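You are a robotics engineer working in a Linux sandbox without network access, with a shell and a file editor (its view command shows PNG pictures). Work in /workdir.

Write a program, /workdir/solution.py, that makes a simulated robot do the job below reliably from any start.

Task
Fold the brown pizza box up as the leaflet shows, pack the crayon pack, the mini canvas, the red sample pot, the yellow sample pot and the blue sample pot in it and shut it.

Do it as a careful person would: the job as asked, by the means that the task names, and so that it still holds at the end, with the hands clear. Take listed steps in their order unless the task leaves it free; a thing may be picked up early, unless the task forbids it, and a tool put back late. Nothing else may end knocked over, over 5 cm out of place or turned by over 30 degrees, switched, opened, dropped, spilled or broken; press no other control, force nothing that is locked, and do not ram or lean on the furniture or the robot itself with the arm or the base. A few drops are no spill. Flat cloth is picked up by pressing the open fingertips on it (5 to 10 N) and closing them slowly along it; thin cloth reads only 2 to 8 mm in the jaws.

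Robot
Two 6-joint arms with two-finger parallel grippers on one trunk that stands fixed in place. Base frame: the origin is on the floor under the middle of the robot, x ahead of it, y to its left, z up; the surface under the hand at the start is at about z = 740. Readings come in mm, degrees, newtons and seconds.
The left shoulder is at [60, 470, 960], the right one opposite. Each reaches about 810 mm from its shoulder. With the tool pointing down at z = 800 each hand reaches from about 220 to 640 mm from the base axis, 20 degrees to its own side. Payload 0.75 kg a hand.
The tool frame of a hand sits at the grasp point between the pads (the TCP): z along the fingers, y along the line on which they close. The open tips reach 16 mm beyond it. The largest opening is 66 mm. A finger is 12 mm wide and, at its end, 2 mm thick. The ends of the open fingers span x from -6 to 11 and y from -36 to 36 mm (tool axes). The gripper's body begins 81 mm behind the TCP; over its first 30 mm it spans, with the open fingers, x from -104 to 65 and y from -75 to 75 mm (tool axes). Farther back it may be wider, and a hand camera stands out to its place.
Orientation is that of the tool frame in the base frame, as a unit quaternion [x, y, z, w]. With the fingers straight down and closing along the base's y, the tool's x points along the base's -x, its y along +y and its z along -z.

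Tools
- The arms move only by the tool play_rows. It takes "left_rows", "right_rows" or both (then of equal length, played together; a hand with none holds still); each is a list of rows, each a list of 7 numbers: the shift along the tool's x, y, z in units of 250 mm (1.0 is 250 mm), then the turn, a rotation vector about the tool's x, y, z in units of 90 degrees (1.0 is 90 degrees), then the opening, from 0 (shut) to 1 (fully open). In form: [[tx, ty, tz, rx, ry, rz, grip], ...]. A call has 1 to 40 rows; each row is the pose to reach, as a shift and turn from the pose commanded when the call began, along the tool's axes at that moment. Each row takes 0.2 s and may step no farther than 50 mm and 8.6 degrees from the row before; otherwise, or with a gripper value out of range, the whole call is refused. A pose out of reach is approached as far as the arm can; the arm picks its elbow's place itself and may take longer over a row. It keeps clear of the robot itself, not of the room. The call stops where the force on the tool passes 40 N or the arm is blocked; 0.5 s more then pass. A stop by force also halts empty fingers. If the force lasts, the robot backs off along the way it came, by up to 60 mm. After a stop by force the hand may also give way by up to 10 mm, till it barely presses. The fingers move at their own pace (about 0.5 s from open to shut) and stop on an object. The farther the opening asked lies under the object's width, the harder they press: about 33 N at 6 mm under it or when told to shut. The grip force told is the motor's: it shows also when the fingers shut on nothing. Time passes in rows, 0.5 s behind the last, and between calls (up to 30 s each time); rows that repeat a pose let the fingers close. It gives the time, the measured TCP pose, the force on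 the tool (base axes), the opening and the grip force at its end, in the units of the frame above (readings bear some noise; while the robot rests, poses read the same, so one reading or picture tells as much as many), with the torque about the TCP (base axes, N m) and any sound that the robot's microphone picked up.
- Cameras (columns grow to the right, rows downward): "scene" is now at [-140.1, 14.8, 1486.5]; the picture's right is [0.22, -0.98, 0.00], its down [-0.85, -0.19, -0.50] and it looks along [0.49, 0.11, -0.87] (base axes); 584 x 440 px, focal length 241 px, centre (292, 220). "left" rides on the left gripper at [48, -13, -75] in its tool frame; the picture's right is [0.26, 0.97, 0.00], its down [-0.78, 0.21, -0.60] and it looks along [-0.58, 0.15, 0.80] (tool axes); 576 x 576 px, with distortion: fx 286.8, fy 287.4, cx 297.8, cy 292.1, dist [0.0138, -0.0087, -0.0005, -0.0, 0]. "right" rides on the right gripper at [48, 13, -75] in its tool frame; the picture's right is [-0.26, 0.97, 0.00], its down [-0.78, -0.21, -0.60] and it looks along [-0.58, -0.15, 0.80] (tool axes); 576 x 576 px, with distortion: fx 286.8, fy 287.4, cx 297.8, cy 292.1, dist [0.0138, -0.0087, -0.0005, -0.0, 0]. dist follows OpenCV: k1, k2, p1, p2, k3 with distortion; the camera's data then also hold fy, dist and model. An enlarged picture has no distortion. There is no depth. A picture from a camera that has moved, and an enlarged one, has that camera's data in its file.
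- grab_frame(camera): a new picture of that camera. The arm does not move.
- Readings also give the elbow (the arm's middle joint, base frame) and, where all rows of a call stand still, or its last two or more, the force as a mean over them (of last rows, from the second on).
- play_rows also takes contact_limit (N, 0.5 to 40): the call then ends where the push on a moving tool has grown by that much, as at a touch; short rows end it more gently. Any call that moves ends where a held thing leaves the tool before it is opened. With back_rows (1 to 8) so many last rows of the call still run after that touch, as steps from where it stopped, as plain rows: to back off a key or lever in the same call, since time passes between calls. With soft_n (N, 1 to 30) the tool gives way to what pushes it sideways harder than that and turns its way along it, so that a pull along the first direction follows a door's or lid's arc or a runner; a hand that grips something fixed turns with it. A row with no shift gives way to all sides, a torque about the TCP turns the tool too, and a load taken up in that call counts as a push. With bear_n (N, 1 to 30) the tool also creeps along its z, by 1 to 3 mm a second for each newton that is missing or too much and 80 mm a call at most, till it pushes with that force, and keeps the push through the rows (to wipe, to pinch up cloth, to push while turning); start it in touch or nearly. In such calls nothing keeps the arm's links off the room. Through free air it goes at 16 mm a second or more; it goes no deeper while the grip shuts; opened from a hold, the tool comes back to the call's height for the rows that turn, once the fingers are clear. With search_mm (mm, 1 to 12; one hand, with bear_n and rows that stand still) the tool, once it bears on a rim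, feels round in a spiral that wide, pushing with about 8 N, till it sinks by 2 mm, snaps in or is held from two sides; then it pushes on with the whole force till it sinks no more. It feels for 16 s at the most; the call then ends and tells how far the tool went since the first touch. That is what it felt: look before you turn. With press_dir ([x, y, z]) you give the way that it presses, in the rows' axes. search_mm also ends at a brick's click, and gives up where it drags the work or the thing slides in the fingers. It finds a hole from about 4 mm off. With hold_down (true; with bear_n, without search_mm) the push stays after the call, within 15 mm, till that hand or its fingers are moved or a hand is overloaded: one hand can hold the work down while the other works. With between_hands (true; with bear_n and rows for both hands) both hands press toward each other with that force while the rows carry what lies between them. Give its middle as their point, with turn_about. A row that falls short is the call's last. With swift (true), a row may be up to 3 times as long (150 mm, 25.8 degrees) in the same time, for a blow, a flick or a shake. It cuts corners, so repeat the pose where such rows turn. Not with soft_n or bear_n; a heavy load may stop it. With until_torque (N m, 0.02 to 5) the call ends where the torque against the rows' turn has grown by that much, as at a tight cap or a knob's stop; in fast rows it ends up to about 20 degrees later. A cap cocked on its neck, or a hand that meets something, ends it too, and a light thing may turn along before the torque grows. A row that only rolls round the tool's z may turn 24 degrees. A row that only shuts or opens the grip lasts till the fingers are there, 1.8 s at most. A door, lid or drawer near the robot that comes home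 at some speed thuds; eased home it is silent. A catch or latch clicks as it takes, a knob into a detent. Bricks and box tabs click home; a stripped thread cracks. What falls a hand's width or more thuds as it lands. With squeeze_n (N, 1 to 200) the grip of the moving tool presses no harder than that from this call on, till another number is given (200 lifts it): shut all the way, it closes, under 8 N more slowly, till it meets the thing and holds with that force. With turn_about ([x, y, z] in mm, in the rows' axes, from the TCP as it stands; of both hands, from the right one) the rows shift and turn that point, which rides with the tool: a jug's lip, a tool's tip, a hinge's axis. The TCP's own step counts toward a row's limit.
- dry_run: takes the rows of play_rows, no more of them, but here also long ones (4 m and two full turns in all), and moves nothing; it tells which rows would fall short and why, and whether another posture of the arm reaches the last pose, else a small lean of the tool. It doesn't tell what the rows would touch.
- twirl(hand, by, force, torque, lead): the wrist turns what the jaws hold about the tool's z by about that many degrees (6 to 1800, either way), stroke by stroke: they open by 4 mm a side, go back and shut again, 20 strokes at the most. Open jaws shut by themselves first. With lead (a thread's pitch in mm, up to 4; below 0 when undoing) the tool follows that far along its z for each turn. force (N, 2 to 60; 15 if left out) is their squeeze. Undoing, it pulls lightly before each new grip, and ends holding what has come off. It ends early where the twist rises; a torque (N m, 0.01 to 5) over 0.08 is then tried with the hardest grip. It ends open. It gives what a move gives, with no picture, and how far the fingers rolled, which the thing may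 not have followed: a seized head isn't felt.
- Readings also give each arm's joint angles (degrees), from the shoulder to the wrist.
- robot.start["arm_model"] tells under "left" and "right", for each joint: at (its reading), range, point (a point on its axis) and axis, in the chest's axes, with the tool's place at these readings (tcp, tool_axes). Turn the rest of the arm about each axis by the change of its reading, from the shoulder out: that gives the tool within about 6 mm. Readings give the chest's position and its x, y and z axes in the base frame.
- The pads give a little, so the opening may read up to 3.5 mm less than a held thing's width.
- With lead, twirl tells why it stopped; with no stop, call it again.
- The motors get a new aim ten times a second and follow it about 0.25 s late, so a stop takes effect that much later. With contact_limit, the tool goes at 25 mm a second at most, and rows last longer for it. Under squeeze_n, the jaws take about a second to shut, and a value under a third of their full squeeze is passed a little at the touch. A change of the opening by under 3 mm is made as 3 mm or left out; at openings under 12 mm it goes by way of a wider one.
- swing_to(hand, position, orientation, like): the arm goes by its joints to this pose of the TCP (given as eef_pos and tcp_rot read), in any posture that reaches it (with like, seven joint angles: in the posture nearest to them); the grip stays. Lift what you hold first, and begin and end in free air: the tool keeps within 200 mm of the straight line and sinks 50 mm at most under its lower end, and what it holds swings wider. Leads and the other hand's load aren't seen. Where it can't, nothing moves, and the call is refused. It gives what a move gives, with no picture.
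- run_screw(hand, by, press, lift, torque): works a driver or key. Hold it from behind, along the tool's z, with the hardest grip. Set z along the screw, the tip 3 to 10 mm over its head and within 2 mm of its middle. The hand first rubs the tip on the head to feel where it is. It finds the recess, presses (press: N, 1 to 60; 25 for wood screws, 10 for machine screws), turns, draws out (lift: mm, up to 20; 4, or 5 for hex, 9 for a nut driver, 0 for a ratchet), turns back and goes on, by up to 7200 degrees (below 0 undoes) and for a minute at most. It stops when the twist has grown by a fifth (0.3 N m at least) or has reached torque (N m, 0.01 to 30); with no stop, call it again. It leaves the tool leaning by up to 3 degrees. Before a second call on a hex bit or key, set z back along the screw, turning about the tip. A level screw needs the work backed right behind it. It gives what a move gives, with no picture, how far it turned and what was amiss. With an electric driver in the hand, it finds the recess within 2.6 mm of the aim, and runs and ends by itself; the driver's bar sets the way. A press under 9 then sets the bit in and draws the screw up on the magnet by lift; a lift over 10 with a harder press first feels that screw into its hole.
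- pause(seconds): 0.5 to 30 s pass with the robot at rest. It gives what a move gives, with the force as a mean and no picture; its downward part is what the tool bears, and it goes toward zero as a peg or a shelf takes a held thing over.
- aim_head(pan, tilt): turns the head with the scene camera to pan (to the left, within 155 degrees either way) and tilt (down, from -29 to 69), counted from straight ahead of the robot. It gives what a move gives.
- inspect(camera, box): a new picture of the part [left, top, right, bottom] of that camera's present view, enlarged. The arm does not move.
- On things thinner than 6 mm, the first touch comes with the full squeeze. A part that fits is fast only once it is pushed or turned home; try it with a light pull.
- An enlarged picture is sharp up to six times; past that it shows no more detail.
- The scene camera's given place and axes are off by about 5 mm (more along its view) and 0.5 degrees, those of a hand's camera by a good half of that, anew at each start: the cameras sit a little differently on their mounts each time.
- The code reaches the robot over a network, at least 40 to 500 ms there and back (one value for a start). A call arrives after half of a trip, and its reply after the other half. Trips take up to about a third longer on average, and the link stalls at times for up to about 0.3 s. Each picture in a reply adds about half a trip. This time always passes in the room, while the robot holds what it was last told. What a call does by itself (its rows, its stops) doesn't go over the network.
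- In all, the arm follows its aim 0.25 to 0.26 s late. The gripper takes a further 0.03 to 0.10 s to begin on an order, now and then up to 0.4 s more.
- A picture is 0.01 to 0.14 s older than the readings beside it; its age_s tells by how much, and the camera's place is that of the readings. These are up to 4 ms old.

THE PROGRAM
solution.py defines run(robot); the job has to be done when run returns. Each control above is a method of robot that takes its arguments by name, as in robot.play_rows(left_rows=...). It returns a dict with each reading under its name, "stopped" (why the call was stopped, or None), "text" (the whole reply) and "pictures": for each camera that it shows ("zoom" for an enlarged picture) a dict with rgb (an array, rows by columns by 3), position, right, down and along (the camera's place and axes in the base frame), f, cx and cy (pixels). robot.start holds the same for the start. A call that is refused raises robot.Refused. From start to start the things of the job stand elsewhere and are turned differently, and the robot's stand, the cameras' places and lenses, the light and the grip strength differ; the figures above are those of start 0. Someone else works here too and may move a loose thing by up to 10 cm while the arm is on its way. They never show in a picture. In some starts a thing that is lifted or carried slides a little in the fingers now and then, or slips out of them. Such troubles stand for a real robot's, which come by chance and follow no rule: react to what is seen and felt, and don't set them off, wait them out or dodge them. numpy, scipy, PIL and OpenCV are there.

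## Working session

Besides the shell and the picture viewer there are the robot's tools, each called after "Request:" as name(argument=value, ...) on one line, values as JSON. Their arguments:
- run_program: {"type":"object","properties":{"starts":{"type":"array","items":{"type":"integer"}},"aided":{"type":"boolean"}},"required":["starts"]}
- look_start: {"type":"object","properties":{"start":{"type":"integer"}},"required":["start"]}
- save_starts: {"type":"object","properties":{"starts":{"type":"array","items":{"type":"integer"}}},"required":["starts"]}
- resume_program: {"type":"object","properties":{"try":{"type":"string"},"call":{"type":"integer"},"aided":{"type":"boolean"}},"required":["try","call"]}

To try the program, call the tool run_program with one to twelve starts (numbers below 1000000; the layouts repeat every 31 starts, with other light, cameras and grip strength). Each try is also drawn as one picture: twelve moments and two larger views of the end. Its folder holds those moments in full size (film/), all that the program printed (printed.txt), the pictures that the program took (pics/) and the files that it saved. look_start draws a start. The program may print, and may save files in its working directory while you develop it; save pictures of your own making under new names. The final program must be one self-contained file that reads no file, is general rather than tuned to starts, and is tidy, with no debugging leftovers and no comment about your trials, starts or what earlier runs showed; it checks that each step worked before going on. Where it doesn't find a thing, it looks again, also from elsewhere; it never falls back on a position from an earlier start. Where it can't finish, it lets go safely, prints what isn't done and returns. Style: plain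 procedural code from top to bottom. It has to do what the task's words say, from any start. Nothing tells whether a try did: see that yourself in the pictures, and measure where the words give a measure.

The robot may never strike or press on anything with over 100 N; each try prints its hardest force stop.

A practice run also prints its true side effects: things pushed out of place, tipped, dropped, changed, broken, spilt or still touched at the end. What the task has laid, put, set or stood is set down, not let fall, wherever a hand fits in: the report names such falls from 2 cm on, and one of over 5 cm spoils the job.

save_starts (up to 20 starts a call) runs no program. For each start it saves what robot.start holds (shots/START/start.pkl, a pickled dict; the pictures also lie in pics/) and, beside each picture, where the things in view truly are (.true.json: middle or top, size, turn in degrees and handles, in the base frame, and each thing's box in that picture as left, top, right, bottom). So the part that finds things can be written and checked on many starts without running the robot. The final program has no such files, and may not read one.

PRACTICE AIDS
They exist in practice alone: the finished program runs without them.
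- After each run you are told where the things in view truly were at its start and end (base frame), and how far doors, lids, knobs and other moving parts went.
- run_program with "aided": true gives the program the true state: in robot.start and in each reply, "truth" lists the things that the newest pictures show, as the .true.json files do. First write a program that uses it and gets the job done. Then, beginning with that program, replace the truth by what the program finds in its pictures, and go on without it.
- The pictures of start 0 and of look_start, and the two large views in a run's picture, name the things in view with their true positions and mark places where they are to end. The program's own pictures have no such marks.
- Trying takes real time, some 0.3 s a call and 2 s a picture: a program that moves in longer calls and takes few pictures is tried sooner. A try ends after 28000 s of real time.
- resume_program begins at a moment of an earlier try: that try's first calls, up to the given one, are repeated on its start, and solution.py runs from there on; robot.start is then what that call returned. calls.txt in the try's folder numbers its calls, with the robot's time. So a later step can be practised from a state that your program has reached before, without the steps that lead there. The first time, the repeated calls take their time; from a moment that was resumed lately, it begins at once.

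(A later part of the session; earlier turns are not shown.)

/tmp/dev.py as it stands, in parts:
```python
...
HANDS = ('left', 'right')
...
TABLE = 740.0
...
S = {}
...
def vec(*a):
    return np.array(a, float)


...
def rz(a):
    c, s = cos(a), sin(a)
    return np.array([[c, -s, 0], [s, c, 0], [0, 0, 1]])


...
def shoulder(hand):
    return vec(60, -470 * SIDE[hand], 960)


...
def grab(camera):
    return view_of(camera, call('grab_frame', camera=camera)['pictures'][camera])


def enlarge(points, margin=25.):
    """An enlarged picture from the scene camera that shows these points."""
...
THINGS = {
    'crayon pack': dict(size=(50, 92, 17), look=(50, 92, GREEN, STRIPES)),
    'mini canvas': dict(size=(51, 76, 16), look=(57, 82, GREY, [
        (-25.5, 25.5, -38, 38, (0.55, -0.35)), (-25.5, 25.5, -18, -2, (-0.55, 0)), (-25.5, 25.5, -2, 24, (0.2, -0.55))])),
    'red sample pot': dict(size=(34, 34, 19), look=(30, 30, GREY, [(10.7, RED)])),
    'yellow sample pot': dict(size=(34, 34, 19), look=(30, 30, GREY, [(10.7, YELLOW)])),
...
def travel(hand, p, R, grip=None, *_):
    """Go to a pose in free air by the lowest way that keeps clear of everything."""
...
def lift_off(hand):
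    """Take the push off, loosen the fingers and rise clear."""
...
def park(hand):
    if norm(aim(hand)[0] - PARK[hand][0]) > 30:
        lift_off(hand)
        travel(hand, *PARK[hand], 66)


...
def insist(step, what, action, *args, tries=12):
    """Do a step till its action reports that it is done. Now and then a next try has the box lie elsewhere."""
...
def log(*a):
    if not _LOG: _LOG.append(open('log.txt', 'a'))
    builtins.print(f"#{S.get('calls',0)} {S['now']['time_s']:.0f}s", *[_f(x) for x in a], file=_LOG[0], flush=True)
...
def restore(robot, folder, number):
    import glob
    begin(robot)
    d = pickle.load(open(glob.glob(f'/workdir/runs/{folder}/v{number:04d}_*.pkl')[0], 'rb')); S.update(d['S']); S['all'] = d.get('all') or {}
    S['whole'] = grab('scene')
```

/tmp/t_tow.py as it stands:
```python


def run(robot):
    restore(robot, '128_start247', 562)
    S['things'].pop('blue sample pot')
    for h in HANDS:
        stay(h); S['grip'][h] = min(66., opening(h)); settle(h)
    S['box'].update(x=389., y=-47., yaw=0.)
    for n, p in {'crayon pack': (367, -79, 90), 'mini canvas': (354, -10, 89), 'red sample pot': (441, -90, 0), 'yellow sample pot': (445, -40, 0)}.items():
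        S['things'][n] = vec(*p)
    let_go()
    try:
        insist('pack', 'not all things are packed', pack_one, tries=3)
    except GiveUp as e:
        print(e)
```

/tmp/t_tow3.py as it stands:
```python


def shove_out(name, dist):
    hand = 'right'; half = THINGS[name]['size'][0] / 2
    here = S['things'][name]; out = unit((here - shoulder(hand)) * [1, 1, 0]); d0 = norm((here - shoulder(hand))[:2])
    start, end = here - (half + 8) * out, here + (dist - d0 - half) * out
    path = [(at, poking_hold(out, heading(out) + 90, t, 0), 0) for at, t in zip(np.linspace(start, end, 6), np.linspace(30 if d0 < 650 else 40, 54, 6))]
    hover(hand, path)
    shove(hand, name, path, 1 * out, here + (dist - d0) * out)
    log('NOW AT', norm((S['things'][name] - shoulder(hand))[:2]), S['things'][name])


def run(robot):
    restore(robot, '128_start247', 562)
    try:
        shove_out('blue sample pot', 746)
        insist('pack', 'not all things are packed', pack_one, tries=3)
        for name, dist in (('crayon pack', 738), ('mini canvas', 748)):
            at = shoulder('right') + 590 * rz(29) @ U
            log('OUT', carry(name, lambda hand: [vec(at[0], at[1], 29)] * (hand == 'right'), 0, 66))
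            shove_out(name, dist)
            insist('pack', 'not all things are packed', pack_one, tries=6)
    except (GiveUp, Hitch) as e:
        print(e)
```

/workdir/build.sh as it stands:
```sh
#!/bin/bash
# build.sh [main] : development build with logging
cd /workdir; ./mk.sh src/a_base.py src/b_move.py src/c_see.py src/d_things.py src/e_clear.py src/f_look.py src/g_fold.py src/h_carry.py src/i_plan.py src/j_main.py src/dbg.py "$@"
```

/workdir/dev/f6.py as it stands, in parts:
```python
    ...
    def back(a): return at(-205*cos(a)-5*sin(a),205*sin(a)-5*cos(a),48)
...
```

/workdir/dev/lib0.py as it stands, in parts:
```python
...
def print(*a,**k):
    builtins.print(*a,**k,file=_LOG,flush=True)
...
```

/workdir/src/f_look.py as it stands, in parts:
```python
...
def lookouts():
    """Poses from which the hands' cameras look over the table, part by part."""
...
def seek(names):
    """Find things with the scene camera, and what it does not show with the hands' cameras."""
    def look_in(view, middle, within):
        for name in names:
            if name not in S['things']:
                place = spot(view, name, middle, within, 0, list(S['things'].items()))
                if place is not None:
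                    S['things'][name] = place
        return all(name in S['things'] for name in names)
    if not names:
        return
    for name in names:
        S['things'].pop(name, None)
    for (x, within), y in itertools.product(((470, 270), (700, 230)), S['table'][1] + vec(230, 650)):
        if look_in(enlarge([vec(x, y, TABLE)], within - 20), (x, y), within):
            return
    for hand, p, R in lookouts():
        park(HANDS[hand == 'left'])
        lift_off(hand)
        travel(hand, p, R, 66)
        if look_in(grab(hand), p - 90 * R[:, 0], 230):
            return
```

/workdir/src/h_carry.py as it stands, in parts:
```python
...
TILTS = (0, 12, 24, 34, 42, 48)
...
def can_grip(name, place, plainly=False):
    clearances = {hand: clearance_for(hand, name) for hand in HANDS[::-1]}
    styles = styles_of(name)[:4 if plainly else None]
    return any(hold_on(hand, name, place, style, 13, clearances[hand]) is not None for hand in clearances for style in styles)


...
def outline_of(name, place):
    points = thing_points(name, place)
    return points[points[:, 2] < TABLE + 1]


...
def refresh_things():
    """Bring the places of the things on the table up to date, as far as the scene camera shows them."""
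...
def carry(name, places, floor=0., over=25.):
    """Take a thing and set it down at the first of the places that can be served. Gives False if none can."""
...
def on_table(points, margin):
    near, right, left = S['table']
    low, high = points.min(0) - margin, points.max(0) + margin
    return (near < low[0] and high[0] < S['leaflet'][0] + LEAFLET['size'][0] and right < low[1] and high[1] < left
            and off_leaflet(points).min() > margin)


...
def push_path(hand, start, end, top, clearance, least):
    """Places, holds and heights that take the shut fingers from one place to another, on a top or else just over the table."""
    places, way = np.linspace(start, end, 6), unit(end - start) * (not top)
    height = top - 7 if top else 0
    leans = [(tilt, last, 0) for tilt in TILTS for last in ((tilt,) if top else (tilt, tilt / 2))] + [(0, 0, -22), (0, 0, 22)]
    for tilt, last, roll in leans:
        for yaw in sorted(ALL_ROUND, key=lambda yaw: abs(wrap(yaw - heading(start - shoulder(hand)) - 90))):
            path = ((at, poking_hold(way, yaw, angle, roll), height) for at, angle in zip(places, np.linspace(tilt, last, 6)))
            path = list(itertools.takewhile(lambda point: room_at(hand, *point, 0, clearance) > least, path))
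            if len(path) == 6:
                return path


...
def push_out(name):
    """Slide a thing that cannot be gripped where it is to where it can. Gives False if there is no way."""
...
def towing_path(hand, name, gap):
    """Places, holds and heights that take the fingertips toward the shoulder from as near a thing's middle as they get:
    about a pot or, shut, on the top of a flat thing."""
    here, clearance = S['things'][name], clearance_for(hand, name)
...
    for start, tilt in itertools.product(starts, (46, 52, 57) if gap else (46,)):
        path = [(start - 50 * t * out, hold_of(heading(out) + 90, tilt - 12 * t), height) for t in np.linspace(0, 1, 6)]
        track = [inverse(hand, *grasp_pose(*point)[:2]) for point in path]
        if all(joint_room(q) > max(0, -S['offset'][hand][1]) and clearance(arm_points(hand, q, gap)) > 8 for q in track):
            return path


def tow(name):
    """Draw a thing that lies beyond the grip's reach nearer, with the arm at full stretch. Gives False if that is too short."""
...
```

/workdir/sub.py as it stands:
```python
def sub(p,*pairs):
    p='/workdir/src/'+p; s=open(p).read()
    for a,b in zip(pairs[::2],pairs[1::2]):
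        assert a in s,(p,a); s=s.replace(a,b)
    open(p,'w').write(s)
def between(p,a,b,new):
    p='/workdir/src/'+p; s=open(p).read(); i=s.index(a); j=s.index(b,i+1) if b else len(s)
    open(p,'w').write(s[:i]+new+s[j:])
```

```bash
cd /workdir && grep "room" runs/128_start247/log.txt | tail -1 && python3 - <<'E'
s=open('/tmp/t_tow3.py').read()
i=s.index('def run(robot)')
s=s[:i]+'''def run(robot):
    restore(robot, '128_start247', 562)
    try:
        insist('pack', 'not all things are packed', pack_one, tries=3)
        for name, dist in (('crayon pack', 738), ('mini canvas', 746)):
            ps = [vec(*(shoulder('right') + d * rz(a) @ U)[:2], a + b) for b in (0, 20, -20, 40) for d in (600, 570, 540) for a in (27, 24, 30)]
            ps = [p for p in ps if on_table(outline_of(name, p), 0)]
            ok = carry(name, lambda hand: ps * (hand == 'right'), 0, 66)
            log('OUT', ok, len(ps))
            if ok:
                shove_out(name, dist)
                insist('pack', 'not all things are packed', pack_one, tries=6)
    except (GiveUp, Hitch) as e:
        print(e)
'''
open('/tmp/t_tow3.py','w').write(s)
E
./build.sh /tmp/t_tow3.py
```

```text
#42 108s room (117.5 -228.2 641.8) [599.7 189.3 0.5]
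```

Request:
resume_program(try="128_start247", call=561, aided=true)

```text
start 247: the program ran to its end; ended at 1262 s after 20 calls; force stops 0; side effects: none; picture: runs/137_start247/film.png
truly, at the start (base frame, mm): brown pizza box middle [385.0, 145.0, 741.0], turned 29.0 degrees; crayon pack middle [385.0, -145.0, 748.0], turned 25.0 degrees; brown pizza box inside top [384.0, 146.0, 742.0], turned 29.0 degrees; mini canvas middle [258.0, -162.0, 748.0], turned -46.0 degrees; red sample pot middle [496.0, -133.0, 749.0], turned 71.0 degrees; yellow sample pot middle [570.0, -135.0, 749.0], turned 129.0 degrees; blue sample pot middle [687.0, -158.0, 749.0], turned -102.0 degrees; brown pizza box left side middle [282.0, 87.0, 741.0], turned to 0.0 degrees (shut 90.0, open 0.0); brown pizza box left front ear middle [342.0, -19.0, 741.0], turned to -0.0 degrees (shut 90.0, open 0.0); brown pizza box back wall middle [326.0, 250.0, 741.0], turned to -0.0 degrees (shut 90.0, open 0.0); brown pizza box left back ear middle [224.0, 192.0, 741.0], turned to 0.0 degrees (shut 90.0, open 0.0); brown pizza box front wall middle [444.0, 39.0, 741.0], turned to -0.0 degrees (shut 90.0, open 0.0); brown pizza box inner wall middle [471.0, -10.0, 741.0], turned to -0.0 degrees (shut 90.0, open 0.0); brown pizza box wall top middle [457.0, 14.0, 741.0], turned to -0.0 degrees (shut 90.0, open 0.0); brown pizza box right side middle [487.0, 202.0, 741.0], turned to 0.0 degrees (shut 90.0, open 0.0); brown pizza box right back ear middle [428.0, 306.0, 741.0], turned to 0.0 degrees (shut 90.0, open 0.0)
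truly, at the end (base frame, mm): brown pizza box middle [390.0, -51.0, 741.0], turned -5.0 degrees; crayon pack middle [365.0, -78.0, 750.0], turned 85.0 degrees; brown pizza box inside top [390.0, -50.0, 742.0], turned -5.0 degrees; mini canvas middle [359.0, -12.0, 750.0], turned 85.0 degrees; red sample pot middle [438.0, -97.0, 751.0], turned 11.0 degrees; yellow sample pot middle [446.0, -47.0, 751.0], turned 100.0 degrees; blue sample pot middle [424.0, -2.0, 751.0], turned -117.0 degrees; brown pizza box right back ear middle [461.0, 37.0, 767.0], turned to 88.3 degrees (shut 90.0, open 0.0); brown pizza box right side middle [481.0, -58.0, 767.0], turned to 89.2 degrees (shut 90.0, open 0.0); brown pizza box back wall middle [399.0, 67.0, 752.0], turned to 25.5 degrees (shut 90.0, open 0.0); brown pizza box left back ear middle [334.0, 47.0, 767.0], turned to 89.4 degrees (shut 90.0, open 0.0); brown pizza box wall top middle [382.0, -143.0, 793.0], turned to 89.9 degrees (shut 90.0, open 0.0); brown pizza box left side middle [299.0, -43.0, 767.0], turned to 89.2 degrees (shut 90.0, open 0.0); brown pizza box inner wall middle [382.0, -140.0, 767.0], turned to 89.3 degrees (shut 90.0, open 0.0); brown pizza box front wall middle [382.0, -145.0, 767.0], turned to 89.5 degrees (shut 90.0, open 0.0); brown pizza box right lid wing middle [493.0, 162.0, 821.0], turned to 93.9 degrees (shut 90.0, open 0.0)
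truly, parts that move: brown pizza box left side turns from 90 (shut) to 0 (open) degrees: 0 at the start, 0 to 89.2 on the way, 89.2 at the end; brown pizza box left front ear turns from 90 (shut) to 0 (open) degrees: -0 at the start, -0 to -0 on the way, -0 at the end; brown pizza box back wall turns from 90 (shut) to 0 (open) degrees: -0 at the start, -0 to 25.5 on the way, 25.5 at the end; brown pizza box left back ear turns from 90 (shut) to 0 (open) degrees: 0 at the start, 0 to 89.4 on the way, 89.4 at the end; brown pizza box front wall turns from 90 (shut) to 0 (open) degrees: -0 at the start, -0 to 89.5 on the way, 89.5 at the end; brown pizza box inner wall turns from 90 (shut) to 0 (open) degrees: -0 at the start, -0 to 89.3 on the way, 89.3 at the end; brown pizza box wall top turns from 90 (shut) to 0 (open) degrees: -0 at the start, -0 to 89.9 on the way, 89.9 at the end; brown pizza box right side turns from 90 (shut) to 0 (open) degrees: 0 at the start, 0 to 89.2 on the way, 89.2 at the end
```

```bash
cd /workdir; grep -v "spot\|see\|s \[\|plan" runs/137_start247/log.txt | cut -c1-200 | head -70
```

```text
#564 1230s STEP pack
#572 1244s take blue sample pot right height 0.64 width 32.8 tilt 42.0 off 0.0 to [424.0 -0.1 85.9]
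#576 1254s   put r err [-0.9 1.5 0.7] tipz 10.7 F [1.4 3.7 -0.1] g 32.8
#580 1259s STEP pack
#582 1262s OUT False 5
#582 1262s OUT False 6
```

```bash
cd /workdir && grep -n "room\|STEP" runs/121_start135/log.txt | head -4; ls runs/121_start135/v004*; python3 - <<'E'
s=open('/tmp/t_tow3.py').read()
i=s.index('def run(robot)')
s=s[:i].replace("half = THINGS[name]['size'][0] / 2", "half = 36").replace("np.linspace(30 if d0 < 650 else 40, 54, 6)", "np.linspace(36, 50, 6)")+'''def run(robot):
    restore(robot, '121_start135', 42)
    try:
        refresh_things()
        name = 'crayon pack'
        for dist in (745, 765):
            shove_out(name, dist)
            for k in range(4):
                if can_grip(name, S['things'][name]): break
                r = push_out(name) or tow(name)
                log('TOWED', r, norm((S['things'][name] - shoulder('right'))[:2]), S['things'][name])
                if not r: break
    except (GiveUp, Hitch) as e:
        print(e)
'''
open('/tmp/t_tow4.py','w').write(s)
E
./build.sh /tmp/t_tow4.py; sed -n 39,44p runs/121_start135/calls.txt
```

```text
2:#6 4s room (141.7 -334.3 543.7) [528.8 157.4 5.5]
21:#42 106s room (133.7 -333.2 538.8) [517.0 154.6 5.5]
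49:#101 228s STEP far side
63:#126 282s STEP far side
runs/121_start135/v0041_zoom.pkl
runs/121_start135/v0042_zoom.pkl
runs/121_start135/v0043_zoom.pkl
runs/121_start135/v0044_zoom.pkl
runs/121_start135/v0046_right.pkl
39 106.2 s play_rows
40 107.1 s inspect
41 107.5 s inspect
42 109.5 s inspect
43 115.0 s inspect
44 122.5 s play_rows
```

Request:
resume_program(try="121_start135", call=41, aided=true)

```text
start 135: the program ran to its end; ended at 311 s after 68 calls; force stops 0; side effects: none; picture: runs/138_start135/film.png
truly, at the start (base frame, mm): brown pizza box middle [300.0, 1.0, 741.0], turned -10.0 degrees; crayon pack middle [667.0, -168.0, 748.0], turned 68.0 degrees; brown pizza box inside top [300.0, 2.0, 742.0], turned -10.0 degrees; mini canvas middle [333.0, -280.0, 748.0], turned -79.0 degrees; red sample pot middle [315.0, -168.0, 751.0], turned 174.0 degrees; yellow sample pot middle [517.0, -102.0, 749.0], turned 90.0 degrees; blue sample pot middle [465.0, -207.0, 749.0], turned -10.0 degrees; brown pizza box back wall middle [322.0, 119.0, 741.0], turned to -0.0 degrees (shut 90.0, open 0.0); brown pizza box left side middle [185.0, 21.0, 741.0], turned to -0.0 degrees (shut 90.0, open 0.0); brown pizza box left back ear middle [207.0, 139.0, 741.0], turned to 0.0 degrees (shut 90.0, open 0.0); brown pizza box right side middle [415.0, -20.0, 741.0], turned to 0.0 degrees (shut 90.0, open 0.0); brown pizza box right front ear middle [393.0, -140.0, 741.0], turned to 0.0 degrees (shut 90.0, open 0.0); brown pizza box front wall middle [279.0, -118.0, 741.0], turned to -0.0 degrees (shut 90.0, open 0.0); brown pizza box right back ear middle [436.0, 98.0, 741.0], turned to 0.0 degrees (shut 90.0, open 0.0); brown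 pizza box wall top middle [274.0, -146.0, 741.0], turned to 0.0 degrees (shut 90.0, open 0.0); brown pizza box left front ear middle [164.0, -98.0, 741.0], turned to -0.0 degrees (shut 90.0, open 0.0)
truly, at the end (base frame, mm): brown pizza box middle [300.0, 1.0, 741.0], turned -10.0 degrees; crayon pack middle [716.0, -148.0, 748.0], turned 88.0 degrees; brown pizza box inside top [300.0, 2.0, 742.0], turned -10.0 degrees; mini canvas middle [333.0, -280.0, 748.0], turned -79.0 degrees; red sample pot middle [315.0, -168.0, 751.0], turned 174.0 degrees; yellow sample pot middle [517.0, -102.0, 749.0], turned 90.0 degrees; blue sample pot middle [465.0, -207.0, 749.0], turned -10.0 degrees; brown pizza box lid flap middle [363.0, 346.0, 741.0], turned to 0.0 degrees (shut 90.0, open 0.0); brown pizza box inner wall middle [269.0, -174.0, 741.0], turned to 0.0 degrees (shut 90.0, open 0.0); brown pizza box wall top middle [274.0, -146.0, 741.0], turned to 0.0 degrees (shut 90.0, open 0.0); brown pizza box left lid wing middle [237.0, 258.0, 741.0], turned to 0.0 degrees (shut 90.0, open 0.0); brown pizza box right front ear middle [393.0, -140.0, 741.0], turned to 0.0 degrees (shut 90.0, open 0.0); brown pizza box front wall middle [279.0, -118.0, 741.0], turned to -0.0 degrees (shut 90.0, open 0.0); brown pizza box lid middle [343.0, 235.0, 741.0], turned to 0.0 degrees (shut 90.0, open 0.0); brown pizza box left front ear middle [164.0, -98.0, 741.0], turned to -0.0 degrees (shut 90.0, open 0.0)
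truly, parts that move: brown pizza box back wall turns from 90 (shut) to 0 (open) degrees: -0 at the start, -0 to -0 on the way, -0 at the end; brown pizza box left side turns from 90 (shut) to 0 (open) degrees: -0 at the start, -0 to -0 on the way, -0 at the end; brown pizza box left back ear turns from 90 (shut) to 0 (open) degrees: 0 at the start, 0 to 0 on the way, 0 at the end; brown pizza box right side turns from 90 (shut) to 0 (open) degrees: 0 at the start, 0 to 0 on the way, 0 at the end; brown pizza box right front ear turns from 90 (shut) to 0 (open) degrees: 0 at the start, 0 to 0 on the way, 0 at the end; brown pizza box front wall turns from 90 (shut) to 0 (open) degrees: -0 at the start, -0 to -0 on the way, -0 at the end; brown pizza box right back ear turns from 90 (shut) to 0 (open) degrees: 0 at the start, 0 to 0 on the way, 0 at the end; brown pizza box wall top turns from 90 (shut) to 0 (open) degrees: 0 at the start, 0 to 0 on the way, 0 at the end
```

```bash
cd /workdir; grep -v "spot\|see\|s \[\|plan" runs/138_start135/log.txt | cut -c1-200 | head -70
```

```text
#46 118s push crayon pack right [662.5 -171.8 68.2] [727.7 -139.5 68.2] [0.9 0.4 -0.0] [623.1 -191.3 68.2] [0.5 0.3 -0.8] [0.7 0.3 -0.6]
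#48 121s   on it r err [1.7 1.2 2.8] tipz 13.8 F [1.7 1.6 -1.0] g 0.0
#53 136s NOW AT 728.8 [705.9 -132.4 63.2]
#55 144s push crayon pack right [706.2 -133.2 63.9] [661.9 -156.3 63.9] [-1.8 -0.9 -5.0] [706.2 -133.2 63.9] [0.6 0.3 -0.7] [0.5 0.3 -0.8]
#57 148s   on it r err [0.1 0.3 1.5] tipz 23.2 F [4.9 2.9 4.1] g 0.0
#62 161s TOWED True 680.4 [663.3 -155.3 63.6]
#63 166s push crayon pack right [663.3 -155.3 63.6] [632.1 -218.0 63.6] [-0.9 -1.8 -6.0] [663.3 -155.3 63.6] [0.5 0.3 -0.8] [0.5 0.3 -0.8]
#65 170s   on it r err [0.5 0.5 1.0] tipz 21.6 F [2.5 1.2 5.2] g 0.0
#70 184s TOWED True 626.0 [632.9 -217.7 62.9]
#71 189s push crayon pack right [632.9 -217.7 62.9] [760.1 -161.7 62.9] [0.9 0.4 -0.0] [592.7 -235.5 62.9] [0.5 0.2 -0.8] [0.7 0.3 -0.6]
#73 193s   on it r err [1.3 0.5 1.8] tipz 12.7 F [1.0 0.3 -0.2] g 0.0
#78 209s NOW AT 725.4 [710.2 -148.4 84.3]
#79 216s push crayon pack right [710.2 -148.4 84.3] [665.5 -143.9 84.3] [-2.0 0.2 -6.0] [710.2 -148.4 84.3] [0.6 0.4 -0.7] [0.6 0.4 -0.7]
#81 220s   on it r err [0.8 -0.2 0.4] tipz 22.9 F [-0.3 -0.8 6.4] g 0.0
#86 233s TOWED True 725.4 [710.5 -149.0 84.3]
#87 242s push crayon pack right [710.5 -149.0 84.3] [665.7 -144.6 84.3] [-2.0 0.2 -6.0] [710.5 -149.0 84.3] [0.6 0.4 -0.7] [0.6 0.4 -0.7]
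#89 246s   on it r err [1.0 -0.3 0.6] tipz 23.0 F [1.1 0.8 4.8] g 0.0
#94 258s TOWED True 725.2 [710.8 -150.0 86.1]
#95 267s push crayon pack right [710.8 -150.0 86.1] [665.9 -146.9 86.1] [-2.0 0.1 -6.0] [710.8 -150.0 86.1] [0.6 0.4 -0.7] [0.6 0.4 -0.7]
#97 271s   on it r err [-0.1 1.4 0.5] tipz 22.9 F [-1.5 -1.1 6.7] g 0.0
#102 284s TOWED True 725.4 [711.5 -150.8 87.5]
#103 295s push crayon pack right [711.5 -150.8 87.5] [666.5 -148.9 87.5] [-2.0 0.1 -6.0] [711.5 -150.8 87.5] [0.6 0.4 -0.7] [0.6 0.4 -0.7]
#105 298s   on it r err [0.0 0.7 0.7] tipz 23.1 F [-1.9 -1.4 7.2] g 0.0
#110 311s TOWED True 725.8 [712.1 -151.3 87.9]
```

```bash
cd /workdir && python3 - <<'E'
exec(open('/workdir/sub.py').read())
sub('h_carry.py', "(46, 52, 57) if gap else (46,)", "(46, 52, 57) if gap else (44,)",
"""    leans = [(tilt, last, 0) for tilt in TILTS for last in ((tilt,) if top else (tilt, tilt / 2))] + [(0, 0, -22), (0, 0, 22)]
    for tilt, last, roll in leans:
""", """    leans = [(tilt, tilt, 0) for tilt in TILTS[:-1]] if top else [(tilt, last, 0) for tilt in TILTS for last in (tilt, tilt / 2)]
    for tilt, last, roll in leans + [(0, 0, -22), (0, 0, 22)]:
""")
E
sed -i 's/for dist in (745, 765)/for dist in (745, 765, 775)/' /tmp/t_tow4.py; ./build.sh /tmp/t_tow4.py
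```

```text
(no output)
```

Request:
resume_program(try="121_start135", call=41, aided=true)

```text
start 135: the program ran to its end; ended at 282 s after 62 calls; force stops 0; side effects: none; picture: runs/139_start135/film.png
truly, at the start (base frame, mm): brown pizza box middle [300.0, 1.0, 741.0], turned -10.0 degrees; crayon pack middle [667.0, -168.0, 748.0], turned 68.0 degrees; brown pizza box inside top [300.0, 2.0, 742.0], turned -10.0 degrees; mini canvas middle [333.0, -280.0, 748.0], turned -79.0 degrees; red sample pot middle [315.0, -168.0, 751.0], turned 174.0 degrees; yellow sample pot middle [517.0, -102.0, 749.0], turned 90.0 degrees; blue sample pot middle [465.0, -207.0, 749.0], turned -10.0 degrees; brown pizza box back wall middle [322.0, 119.0, 741.0], turned to -0.0 degrees (shut 90.0, open 0.0); brown pizza box left side middle [185.0, 21.0, 741.0], turned to -0.0 degrees (shut 90.0, open 0.0); brown pizza box left back ear middle [207.0, 139.0, 741.0], turned to 0.0 degrees (shut 90.0, open 0.0); brown pizza box right side middle [415.0, -20.0, 741.0], turned to 0.0 degrees (shut 90.0, open 0.0); brown pizza box right front ear middle [393.0, -140.0, 741.0], turned to 0.0 degrees (shut 90.0, open 0.0); brown pizza box front wall middle [279.0, -118.0, 741.0], turned to -0.0 degrees (shut 90.0, open 0.0); brown pizza box right back ear middle [436.0, 98.0, 741.0], turned to 0.0 degrees (shut 90.0, open 0.0); brown pizza box wall top middle [274.0, -146.0, 741.0], turned to 0.0 degrees (shut 90.0, open 0.0); brown pizza box left front ear middle [164.0, -98.0, 741.0], turned to -0.0 degrees (shut 90.0, open 0.0)
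truly, at the end (base frame, mm): brown pizza box middle [300.0, 1.0, 741.0], turned -10.0 degrees; crayon pack middle [668.0, -129.0, 748.0], turned 86.0 degrees; brown pizza box inside top [300.0, 2.0, 742.0], turned -10.0 degrees; mini canvas middle [333.0, -280.0, 748.0], turned -79.0 degrees; red sample pot middle [315.0, -168.0, 751.0], turned 174.0 degrees; yellow sample pot middle [517.0, -102.0, 749.0], turned 90.0 degrees; blue sample pot middle [465.0, -207.0, 749.0], turned -10.0 degrees; brown pizza box lid flap middle [363.0, 346.0, 741.0], turned to 0.0 degrees (shut 90.0, open 0.0); brown pizza box inner wall middle [269.0, -174.0, 741.0], turned to 0.0 degrees (shut 90.0, open 0.0); brown pizza box wall top middle [274.0, -146.0, 741.0], turned to 0.0 degrees (shut 90.0, open 0.0); brown pizza box left lid wing middle [237.0, 258.0, 741.0], turned to 0.0 degrees (shut 90.0, open 0.0); brown pizza box right front ear middle [393.0, -140.0, 741.0], turned to 0.0 degrees (shut 90.0, open 0.0); brown pizza box front wall middle [279.0, -118.0, 741.0], turned to -0.0 degrees (shut 90.0, open 0.0); brown pizza box lid middle [343.0, 235.0, 741.0], turned to 0.0 degrees (shut 90.0, open 0.0)
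truly, parts that move: brown pizza box back wall turns from 90 (shut) to 0 (open) degrees: -0 at the start, -0 to -0 on the way, -0 at the end; brown pizza box left side turns from 90 (shut) to 0 (open) degrees: -0 at the start, -0 to -0 on the way, -0 at the end; brown pizza box left back ear turns from 90 (shut) to 0 (open) degrees: 0 at the start, 0 to 0 on the way, 0 at the end; brown pizza box right side turns from 90 (shut) to 0 (open) degrees: 0 at the start, 0 to 0 on the way, 0 at the end; brown pizza box right front ear turns from 90 (shut) to 0 (open) degrees: 0 at the start, 0 to 0 on the way, 0 at the end; brown pizza box front wall turns from 90 (shut) to 0 (open) degrees: -0 at the start, -0 to -0 on the way, -0 at the end; brown pizza box right back ear turns from 90 (shut) to 0 (open) degrees: 0 at the start, 0 to 0 on the way, 0 at the end; brown pizza box wall top turns from 90 (shut) to 0 (open) degrees: 0 at the start, 0 to 0 on the way, 0 at the end
```

```bash
cd /workdir; grep -v "spot\|see\|s \[\|plan\|on it" runs/139_start135/log.txt | cut -c1-200 | head -70
```

```text
#46 118s push crayon pack right [662.5 -171.8 68.2] [727.7 -139.5 68.2] [0.9 0.4 -0.0] [623.1 -191.3 68.2] [0.5 0.3 -0.8] [0.7 0.3 -0.6]
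#53 136s NOW AT 728.3 [704.6 -131.0 65.0]
#55 143s push crayon pack right [704.6 -131.0 64.3] [660.4 -154.3 64.3] [-1.8 -0.9 -5.0] [704.6 -131.0 64.3] [0.6 0.3 -0.7] [0.5 0.2 -0.8]
#62 160s TOWED True 676.6 [658.9 -155.2 65.0]
#63 165s push crayon pack right [658.9 -155.2 65.0] [629.3 -218.7 65.0] [-0.8 -1.8 -6.0] [658.9 -155.2 65.0] [0.5 0.3 -0.8] [0.5 0.3 -0.8]
#70 182s TOWED True 624.0 [630.8 -217.7 64.3]
#71 187s push crayon pack right [630.8 -217.7 64.3] [759.7 -160.7 64.3] [0.9 0.4 -0.0] [590.5 -235.5 64.3] [0.5 0.2 -0.8] [0.7 0.3 -0.6]
#78 207s NOW AT 720.7 [703.1 -144.7 83.2]
#80 216s push crayon pack right [703.9 -145.4 83.2] [659.3 -167.9 83.2] [-1.8 -0.9 -5.0] [703.9 -145.4 83.2] [0.6 0.3 -0.7] [0.5 0.2 -0.8]
#87 233s TOWED True 670.7 [658.5 -167.3 82.9]
#88 238s push crayon pack right [658.5 -167.3 82.9] [751.6 -120.2 82.9] [0.9 0.5 -0.0] [619.2 -187.1 82.9] [0.5 0.3 -0.8] [0.7 0.3 -0.6]
#95 257s NOW AT 742.0 [707.5 -107.7 85.0]
#97 265s push crayon pack right [706.9 -108.2 85.7] [663.2 -132.6 85.7] [-1.7 -1.0 -5.0] [699.9 -112.1 85.7] [0.6 0.3 -0.7] [0.5 0.3 -0.8]
#104 282s TOWED True 690.8 [663.2 -133.2 85.7]
```

```bash
cd /workdir && python3 - <<'E'
exec(open('/workdir/sub.py').read())
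between('f_look.py', "    if not names:\n        return\n    for name in names:\n        S['things'].pop", None, '''
    def scan(x, within):
        return any(look_in(enlarge([vec(x, y, TABLE)], within - 20), (x, y), within) for y in S['table'][1] + vec(230, 650))
    for name in names:
        S['things'].pop(name, None)
    if not names or scan(470, 270):
        return
    for hand, p, R in lookouts():
        park(HANDS[hand == 'left'])
        lift_off(hand)
        travel(hand, p, R, 66)
        if look_in(grab(hand), p - 90 * R[:, 0], 230):
            return
    park(hand)
    scan(700, 230)
''')
sub('f_look.py', '''"""Find things with the scene camera, and what it does not show with the hands' cameras."""''',
 '''"""Find things with the scene camera, what it does not show with the hands' cameras, and the rest at the table's back."""''')
E
sed -n '/^def seek/,$p' src/f_look.py; sed -i 's/pack_one, tries=3/pack_one, tries=1/' /tmp/t_tow.py; ./build.sh /tmp/t_tow.py
```

```text
def seek(names):
    """Find things with the scene camera, what it does not show with the hands' cameras, and the rest at the table's back."""
    def look_in(view, middle, within):
        for name in names:
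            if name not in S['things']:
                place = spot(view, name, middle, within, 0, list(S['things'].items()))
                if place is not None:
                    S['things'][name] = place
        return all(name in S['things'] for name in names)

    def scan(x, within):
        return any(look_in(enlarge([vec(x, y, TABLE)], within - 20), (x, y), within) for y in S['table'][1] + vec(230, 650))
    for name in names:
        S['things'].pop(name, None)
    if not names or scan(470, 270):
        return
    for hand, p, R in lookouts():
        park(HANDS[hand == 'left'])
        lift_off(hand)
        travel(hand, p, R, 66)
        if look_in(grab(hand), p - 90 * R[:, 0], 230):
            return
    park(hand)
    scan(700, 230)
```

Request:
resume_program(try="123_start247", call=540)

```text
start 247: the program ran to its end; ended at 1202 s after 28 calls; force stops 0; side effects: none; picture: runs/140_start247/film.png
truly, at the start (base frame, mm): brown pizza box middle [385.0, 145.0, 741.0], turned 29.0 degrees; crayon pack middle [385.0, -145.0, 748.0], turned 25.0 degrees; brown pizza box inside top [384.0, 146.0, 742.0], turned 29.0 degrees; mini canvas middle [258.0, -162.0, 748.0], turned -46.0 degrees; red sample pot middle [496.0, -133.0, 749.0], turned 71.0 degrees; yellow sample pot middle [570.0, -135.0, 749.0], turned 129.0 degrees; blue sample pot middle [687.0, -158.0, 749.0], turned -102.0 degrees; brown pizza box left side middle [282.0, 87.0, 741.0], turned to 0.0 degrees (shut 90.0, open 0.0); brown pizza box left front ear middle [342.0, -19.0, 741.0], turned to -0.0 degrees (shut 90.0, open 0.0); brown pizza box back wall middle [326.0, 250.0, 741.0], turned to -0.0 degrees (shut 90.0, open 0.0); brown pizza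 box left back ear middle [224.0, 192.0, 741.0], turned to 0.0 degrees (shut 90.0, open 0.0); brown pizza box front wall middle [444.0, 39.0, 741.0], turned to -0.0 degrees (shut 90.0, open 0.0); brown pizza box inner wall middle [471.0, -10.0, 741.0], turned to -0.0 degrees (shut 90.0, open 0.0); brown pizza box wall top middle [457.0, 14.0, 741.0], turned to -0.0 degrees (shut 90.0, open 0.0); brown pizza box right side middle [487.0, 202.0, 741.0], turned to 0.0 degrees (shut 90.0, open 0.0); brown pizza box right back ear middle [428.0, 306.0, 741.0], turned to 0.0 degrees (shut 90.0, open 0.0)
truly, at the end (base frame, mm): brown pizza box middle [388.0, -50.0, 741.0], turned 0.0 degrees; crayon pack middle [366.0, -82.0, 750.0], turned 90.0 degrees; brown pizza box inside top [388.0, -49.0, 742.0], turned 0.0 degrees; mini canvas middle [353.0, -13.0, 750.0], turned 89.0 degrees; red sample pot middle [440.0, -93.0, 751.0], turned 26.0 degrees; yellow sample pot middle [444.0, -43.0, 751.0], turned 99.0 degrees; blue sample pot middle [745.0, -139.0, 749.0], turned -94.0 degrees; brown pizza box lid flap middle [388.0, 259.0, 862.0], turned to 59.5 degrees (shut 90.0, open 0.0); brown pizza box wall top middle [388.0, -143.0, 793.0], turned to 90.6 degrees (shut 90.0, open 0.0); brown pizza box front wall middle [388.0, -145.0, 767.0], turned to 89.5 degrees (shut 90.0, open 0.0); brown pizza box inner wall middle [388.0, -140.0, 767.0], turned to 88.6 degrees (shut 90.0, open 0.0); brown pizza box left lid wing middle [300.0, 169.0, 823.0], turned to 89.8 degrees (shut 90.0, open 0.0); brown pizza box lid middle [388.0, 174.0, 802.0], turned to -1.7 degrees (shut 90.0, open 0.0)
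truly, parts that move: brown pizza box left side turns from 90 (shut) to 0 (open) degrees: 0 at the start, 0 to 89.7 on the way, 89.7 at the end; brown pizza box left front ear turns from 90 (shut) to 0 (open) degrees: -0 at the start, -0 to 89.6 on the way, 89.6 at the end; brown pizza box back wall turns from 90 (shut) to 0 (open) degrees: -0 at the start, -0 to 26.5 on the way, 26.5 at the end; brown pizza box left back ear turns from 90 (shut) to 0 (open) degrees: 0 at the start, 0 to 89 on the way, 89 at the end; brown pizza box front wall turns from 90 (shut) to 0 (open) degrees: -0 at the start, -0 to 89.5 on the way, 89.5 at the end; brown pizza box inner wall turns from 90 (shut) to 0 (open) degrees: -0 at the start, -0 to 88.6 on the way, 88.6 at the end; brown pizza box wall top turns from 90 (shut) to 0 (open) degrees: -0 at the start, -0 to 90.6 on the way, 90.6 at the end; brown pizza box right side turns from 90 (shut) to 0 (open) degrees: 0 at the start, 0 to 89.5 on the way, 89.5 at the end
not all things are packed (the blue sample pot cannot be taken)
```

```bash
cd /workdir; cut -c1-200 runs/140_start247/log.txt | head -30; python3 final.py && diff old/final_122.py solution.py; cp solution.py old/final_141.py; rm -rf old/src_141; cp -r src old/src_141
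```

```text
#567 1173s spot scene blue sample pot 0.65 [716.0 -130.2] 0.0
#568 1173s spot scene blue sample pot 0.46 [560.9 291.8] 0.0
#570 1178s spot right blue sample pot 0.47 [355.0 -297.8] 0.0
#572 1180s spot right blue sample pot 0.47 [441.2 -273.7] 0.0
#574 1182s spot right blue sample pot 0.55 [489.8 84.7] 0.0
#576 1185s spot right blue sample pot 0.53 [488.2 80.9] 0.0
#579 1191s spot left blue sample pot 0.46 [474.3 62.2] 0.0
#581 1194s spot left blue sample pot 0.5 [559.3 247.9] 0.0
#583 1196s spot left blue sample pot 0.29 [391.8 629.4] 0.0
#585 1198s spot left blue sample pot 0.32 [633.0 235.4] 0.0
#587 1201s spot scene blue sample pot 0.94 [745.4 -132.8] 0.0
#588 1201s spot scene blue sample pot 0.95 [745.4 -132.8] 0.0
#588 1201s plan pack [389.0 -47.0 0.0] least 41
#588 1201s STEP pack
#589 1201s   see [388.5 -47.2 0.5] share 0.97  [-1.5 3.8 5.5] {}
#590 1201s spot scene blue sample pot 0.95 [745.4 -132.8] 0.0
#590 1201s HITCH pack the blue sample pot cannot be taken
2293 lines; longest 148
1120c1120
<     """Find things with the scene camera, and what it does not show with the hands' cameras."""
---
>     """Find things with the scene camera, what it does not show with the hands' cameras, and the rest at the table's back."""
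1128,1129c1128,1130
<     if not names:
<         return
---
> 
>     def scan(x, within):
>         return any(look_in(enlarge([vec(x, y, TABLE)], within - 20), (x, y), within) for y in S['table'][1] + vec(230, 650))
1132,1134c1133,1134
<     for y in S['table'][1] + vec(230, 650):
<         if look_in(enlarge([vec(470, y, TABLE)], 250), (470, y), 270):
<             return
---
>     if not names or scan(470, 270):
>         return
1140a1141,1142
>     park(hand)
>     scan(700, 230)
1803,1804c1805,1806
<     leans = [(tilt, last, 0) for tilt in TILTS for last in ((tilt,) if top else (tilt, tilt / 2))] + [(0, 0, -22), (0, 0, 22)]
<     for tilt, last, roll in leans:
---
>     leans = [(tilt, tilt, 0) for tilt in TILTS[:-1]] if top else [(tilt, last, 0) for tilt in TILTS for last in (tilt, tilt / 2)]
>     for tilt, last, roll in leans + [(0, 0, -22), (0, 0, 22)]:
1828a1831,1853
> def hover(hand, path, gap=0.):
>     start, hold, height = path[0]
>     park(HANDS[hand == 'left'])
>     travel(hand, *grasp_pose(start, hold, height + headroom(start), gap))
> 
> 
> def shove(hand, name, path, push, goal, gap=0.):
>     """Come down at the start of a path, pinch a thing if the fingers are open, slide it along and see where it has got to."""
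>     (start, first, height), (end, last, _) = path[0], path[-1]
>     move(hand, grasp_pose(start, first, 22), step=8, squeeze_n=200)
>     move(hand, grasp_pose(*path[0]) + (push * UP,), step=5)
>     if gap:
>         move(hand, aim(hand) + (0,), squeeze_n=8)
>     move(hand, *[grasp_pose(*point) + (push,) for point in path[1:]], step=5)
>     if gap:
>         move(hand, aim(hand) + (gap,))
>     S['things'][name] = goal
>     S['pushes'][name] += 1
>     move(hand, grasp_pose(end - 2 * push * [1, 1, 0], last, height + 8), grasp_pose(end, last, height + headroom(end)), step=10)
>     park(hand)
>     refresh_things()
> 
> 
1832,1842c1857,1858
<         (start, first, height), (end, last, _) = path[0], path[-1]
<         park(HANDS[hand == 'left'])
<         travel(hand, *grasp_pose(start, first, height + headroom(start), 0))
<         move(hand, grasp_pose(start, first, 22), step=8, squeeze_n=200)
<         move(hand, grasp_pose(*path[0]) + (push * UP,), step=5)
<         move(hand, *[grasp_pose(*point) + (push,) for point in path[1:]], step=5)
<         S['things'][name] = goal
<         S['pushes'][name] += 1
<         move(hand, grasp_pose(end - 2 * push * [1, 1, 0], last, height + 8), grasp_pose(end, last, height + headroom(end)), step=10)
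<         park(hand)
<         refresh_things()
---
>         hover(hand, path)
>         shove(hand, name, path, push, goal)
1846a1863,1890
> def towing_path(hand, name, gap):
>     """Places, holds and heights that take the fingertips toward the shoulder from as near a thing's middle as they get:
>     about a pot or, shut, on the top of a flat thing."""
>     here, clearance = S['things'][name], clearance_for(hand, name)
>     out, height = unit((here - shoulder(hand)) * [1, 1, 0]), 4 if gap else THINGS[name]['size'][2] - 4
>     starts = [here - short * out for short in range(0, 44, 2) if distance_to(name, here, here - short * out) < -8]
>     for start, tilt in itertools.product(starts, (46, 52, 57) if gap else (44,)):
>         path = [(start - 50 * t * out, hold_of(heading(out) + 90, tilt - 12 * t), height) for t in np.linspace(0, 1, 6)]
>         track = [inverse(hand, *grasp_pose(*point)[:2]) for point in path]
>         if all(joint_room(q) > max(0, -S['offset'][hand][1]) and clearance(arm_points(hand, q, gap)) > 8 for q in track):
>             return path
> 
> 
> def tow(name):
>     """Draw a thing that lies beyond the grip's reach nearer, with the arm at full stretch. Gives False if that is too short."""
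>     hand, far = min([(hand, norm((S['things'][name] - shoulder(hand))[:2])) for hand in HANDS], key=lambda pair: pair[1])
>     gap = 50. * is_round(name)
>     path = far > 710 and towing_path(hand, name, gap)
>     if not path:
>         return False
>     hover(hand, path, gap)
>     if look_again(hand, name) < 8:
>         path = towing_path(hand, name, gap) or path
>         way = path[-1][0] - path[0][0]
>         shove(hand, name, path, (2 * unit(way) - 5 * UP) * (not gap), S['things'][name] + way, gap)
>     return True
> 
> 
1850c1894
<         return push_out(name)
---
>         return push_out(name) or tow(name)
```

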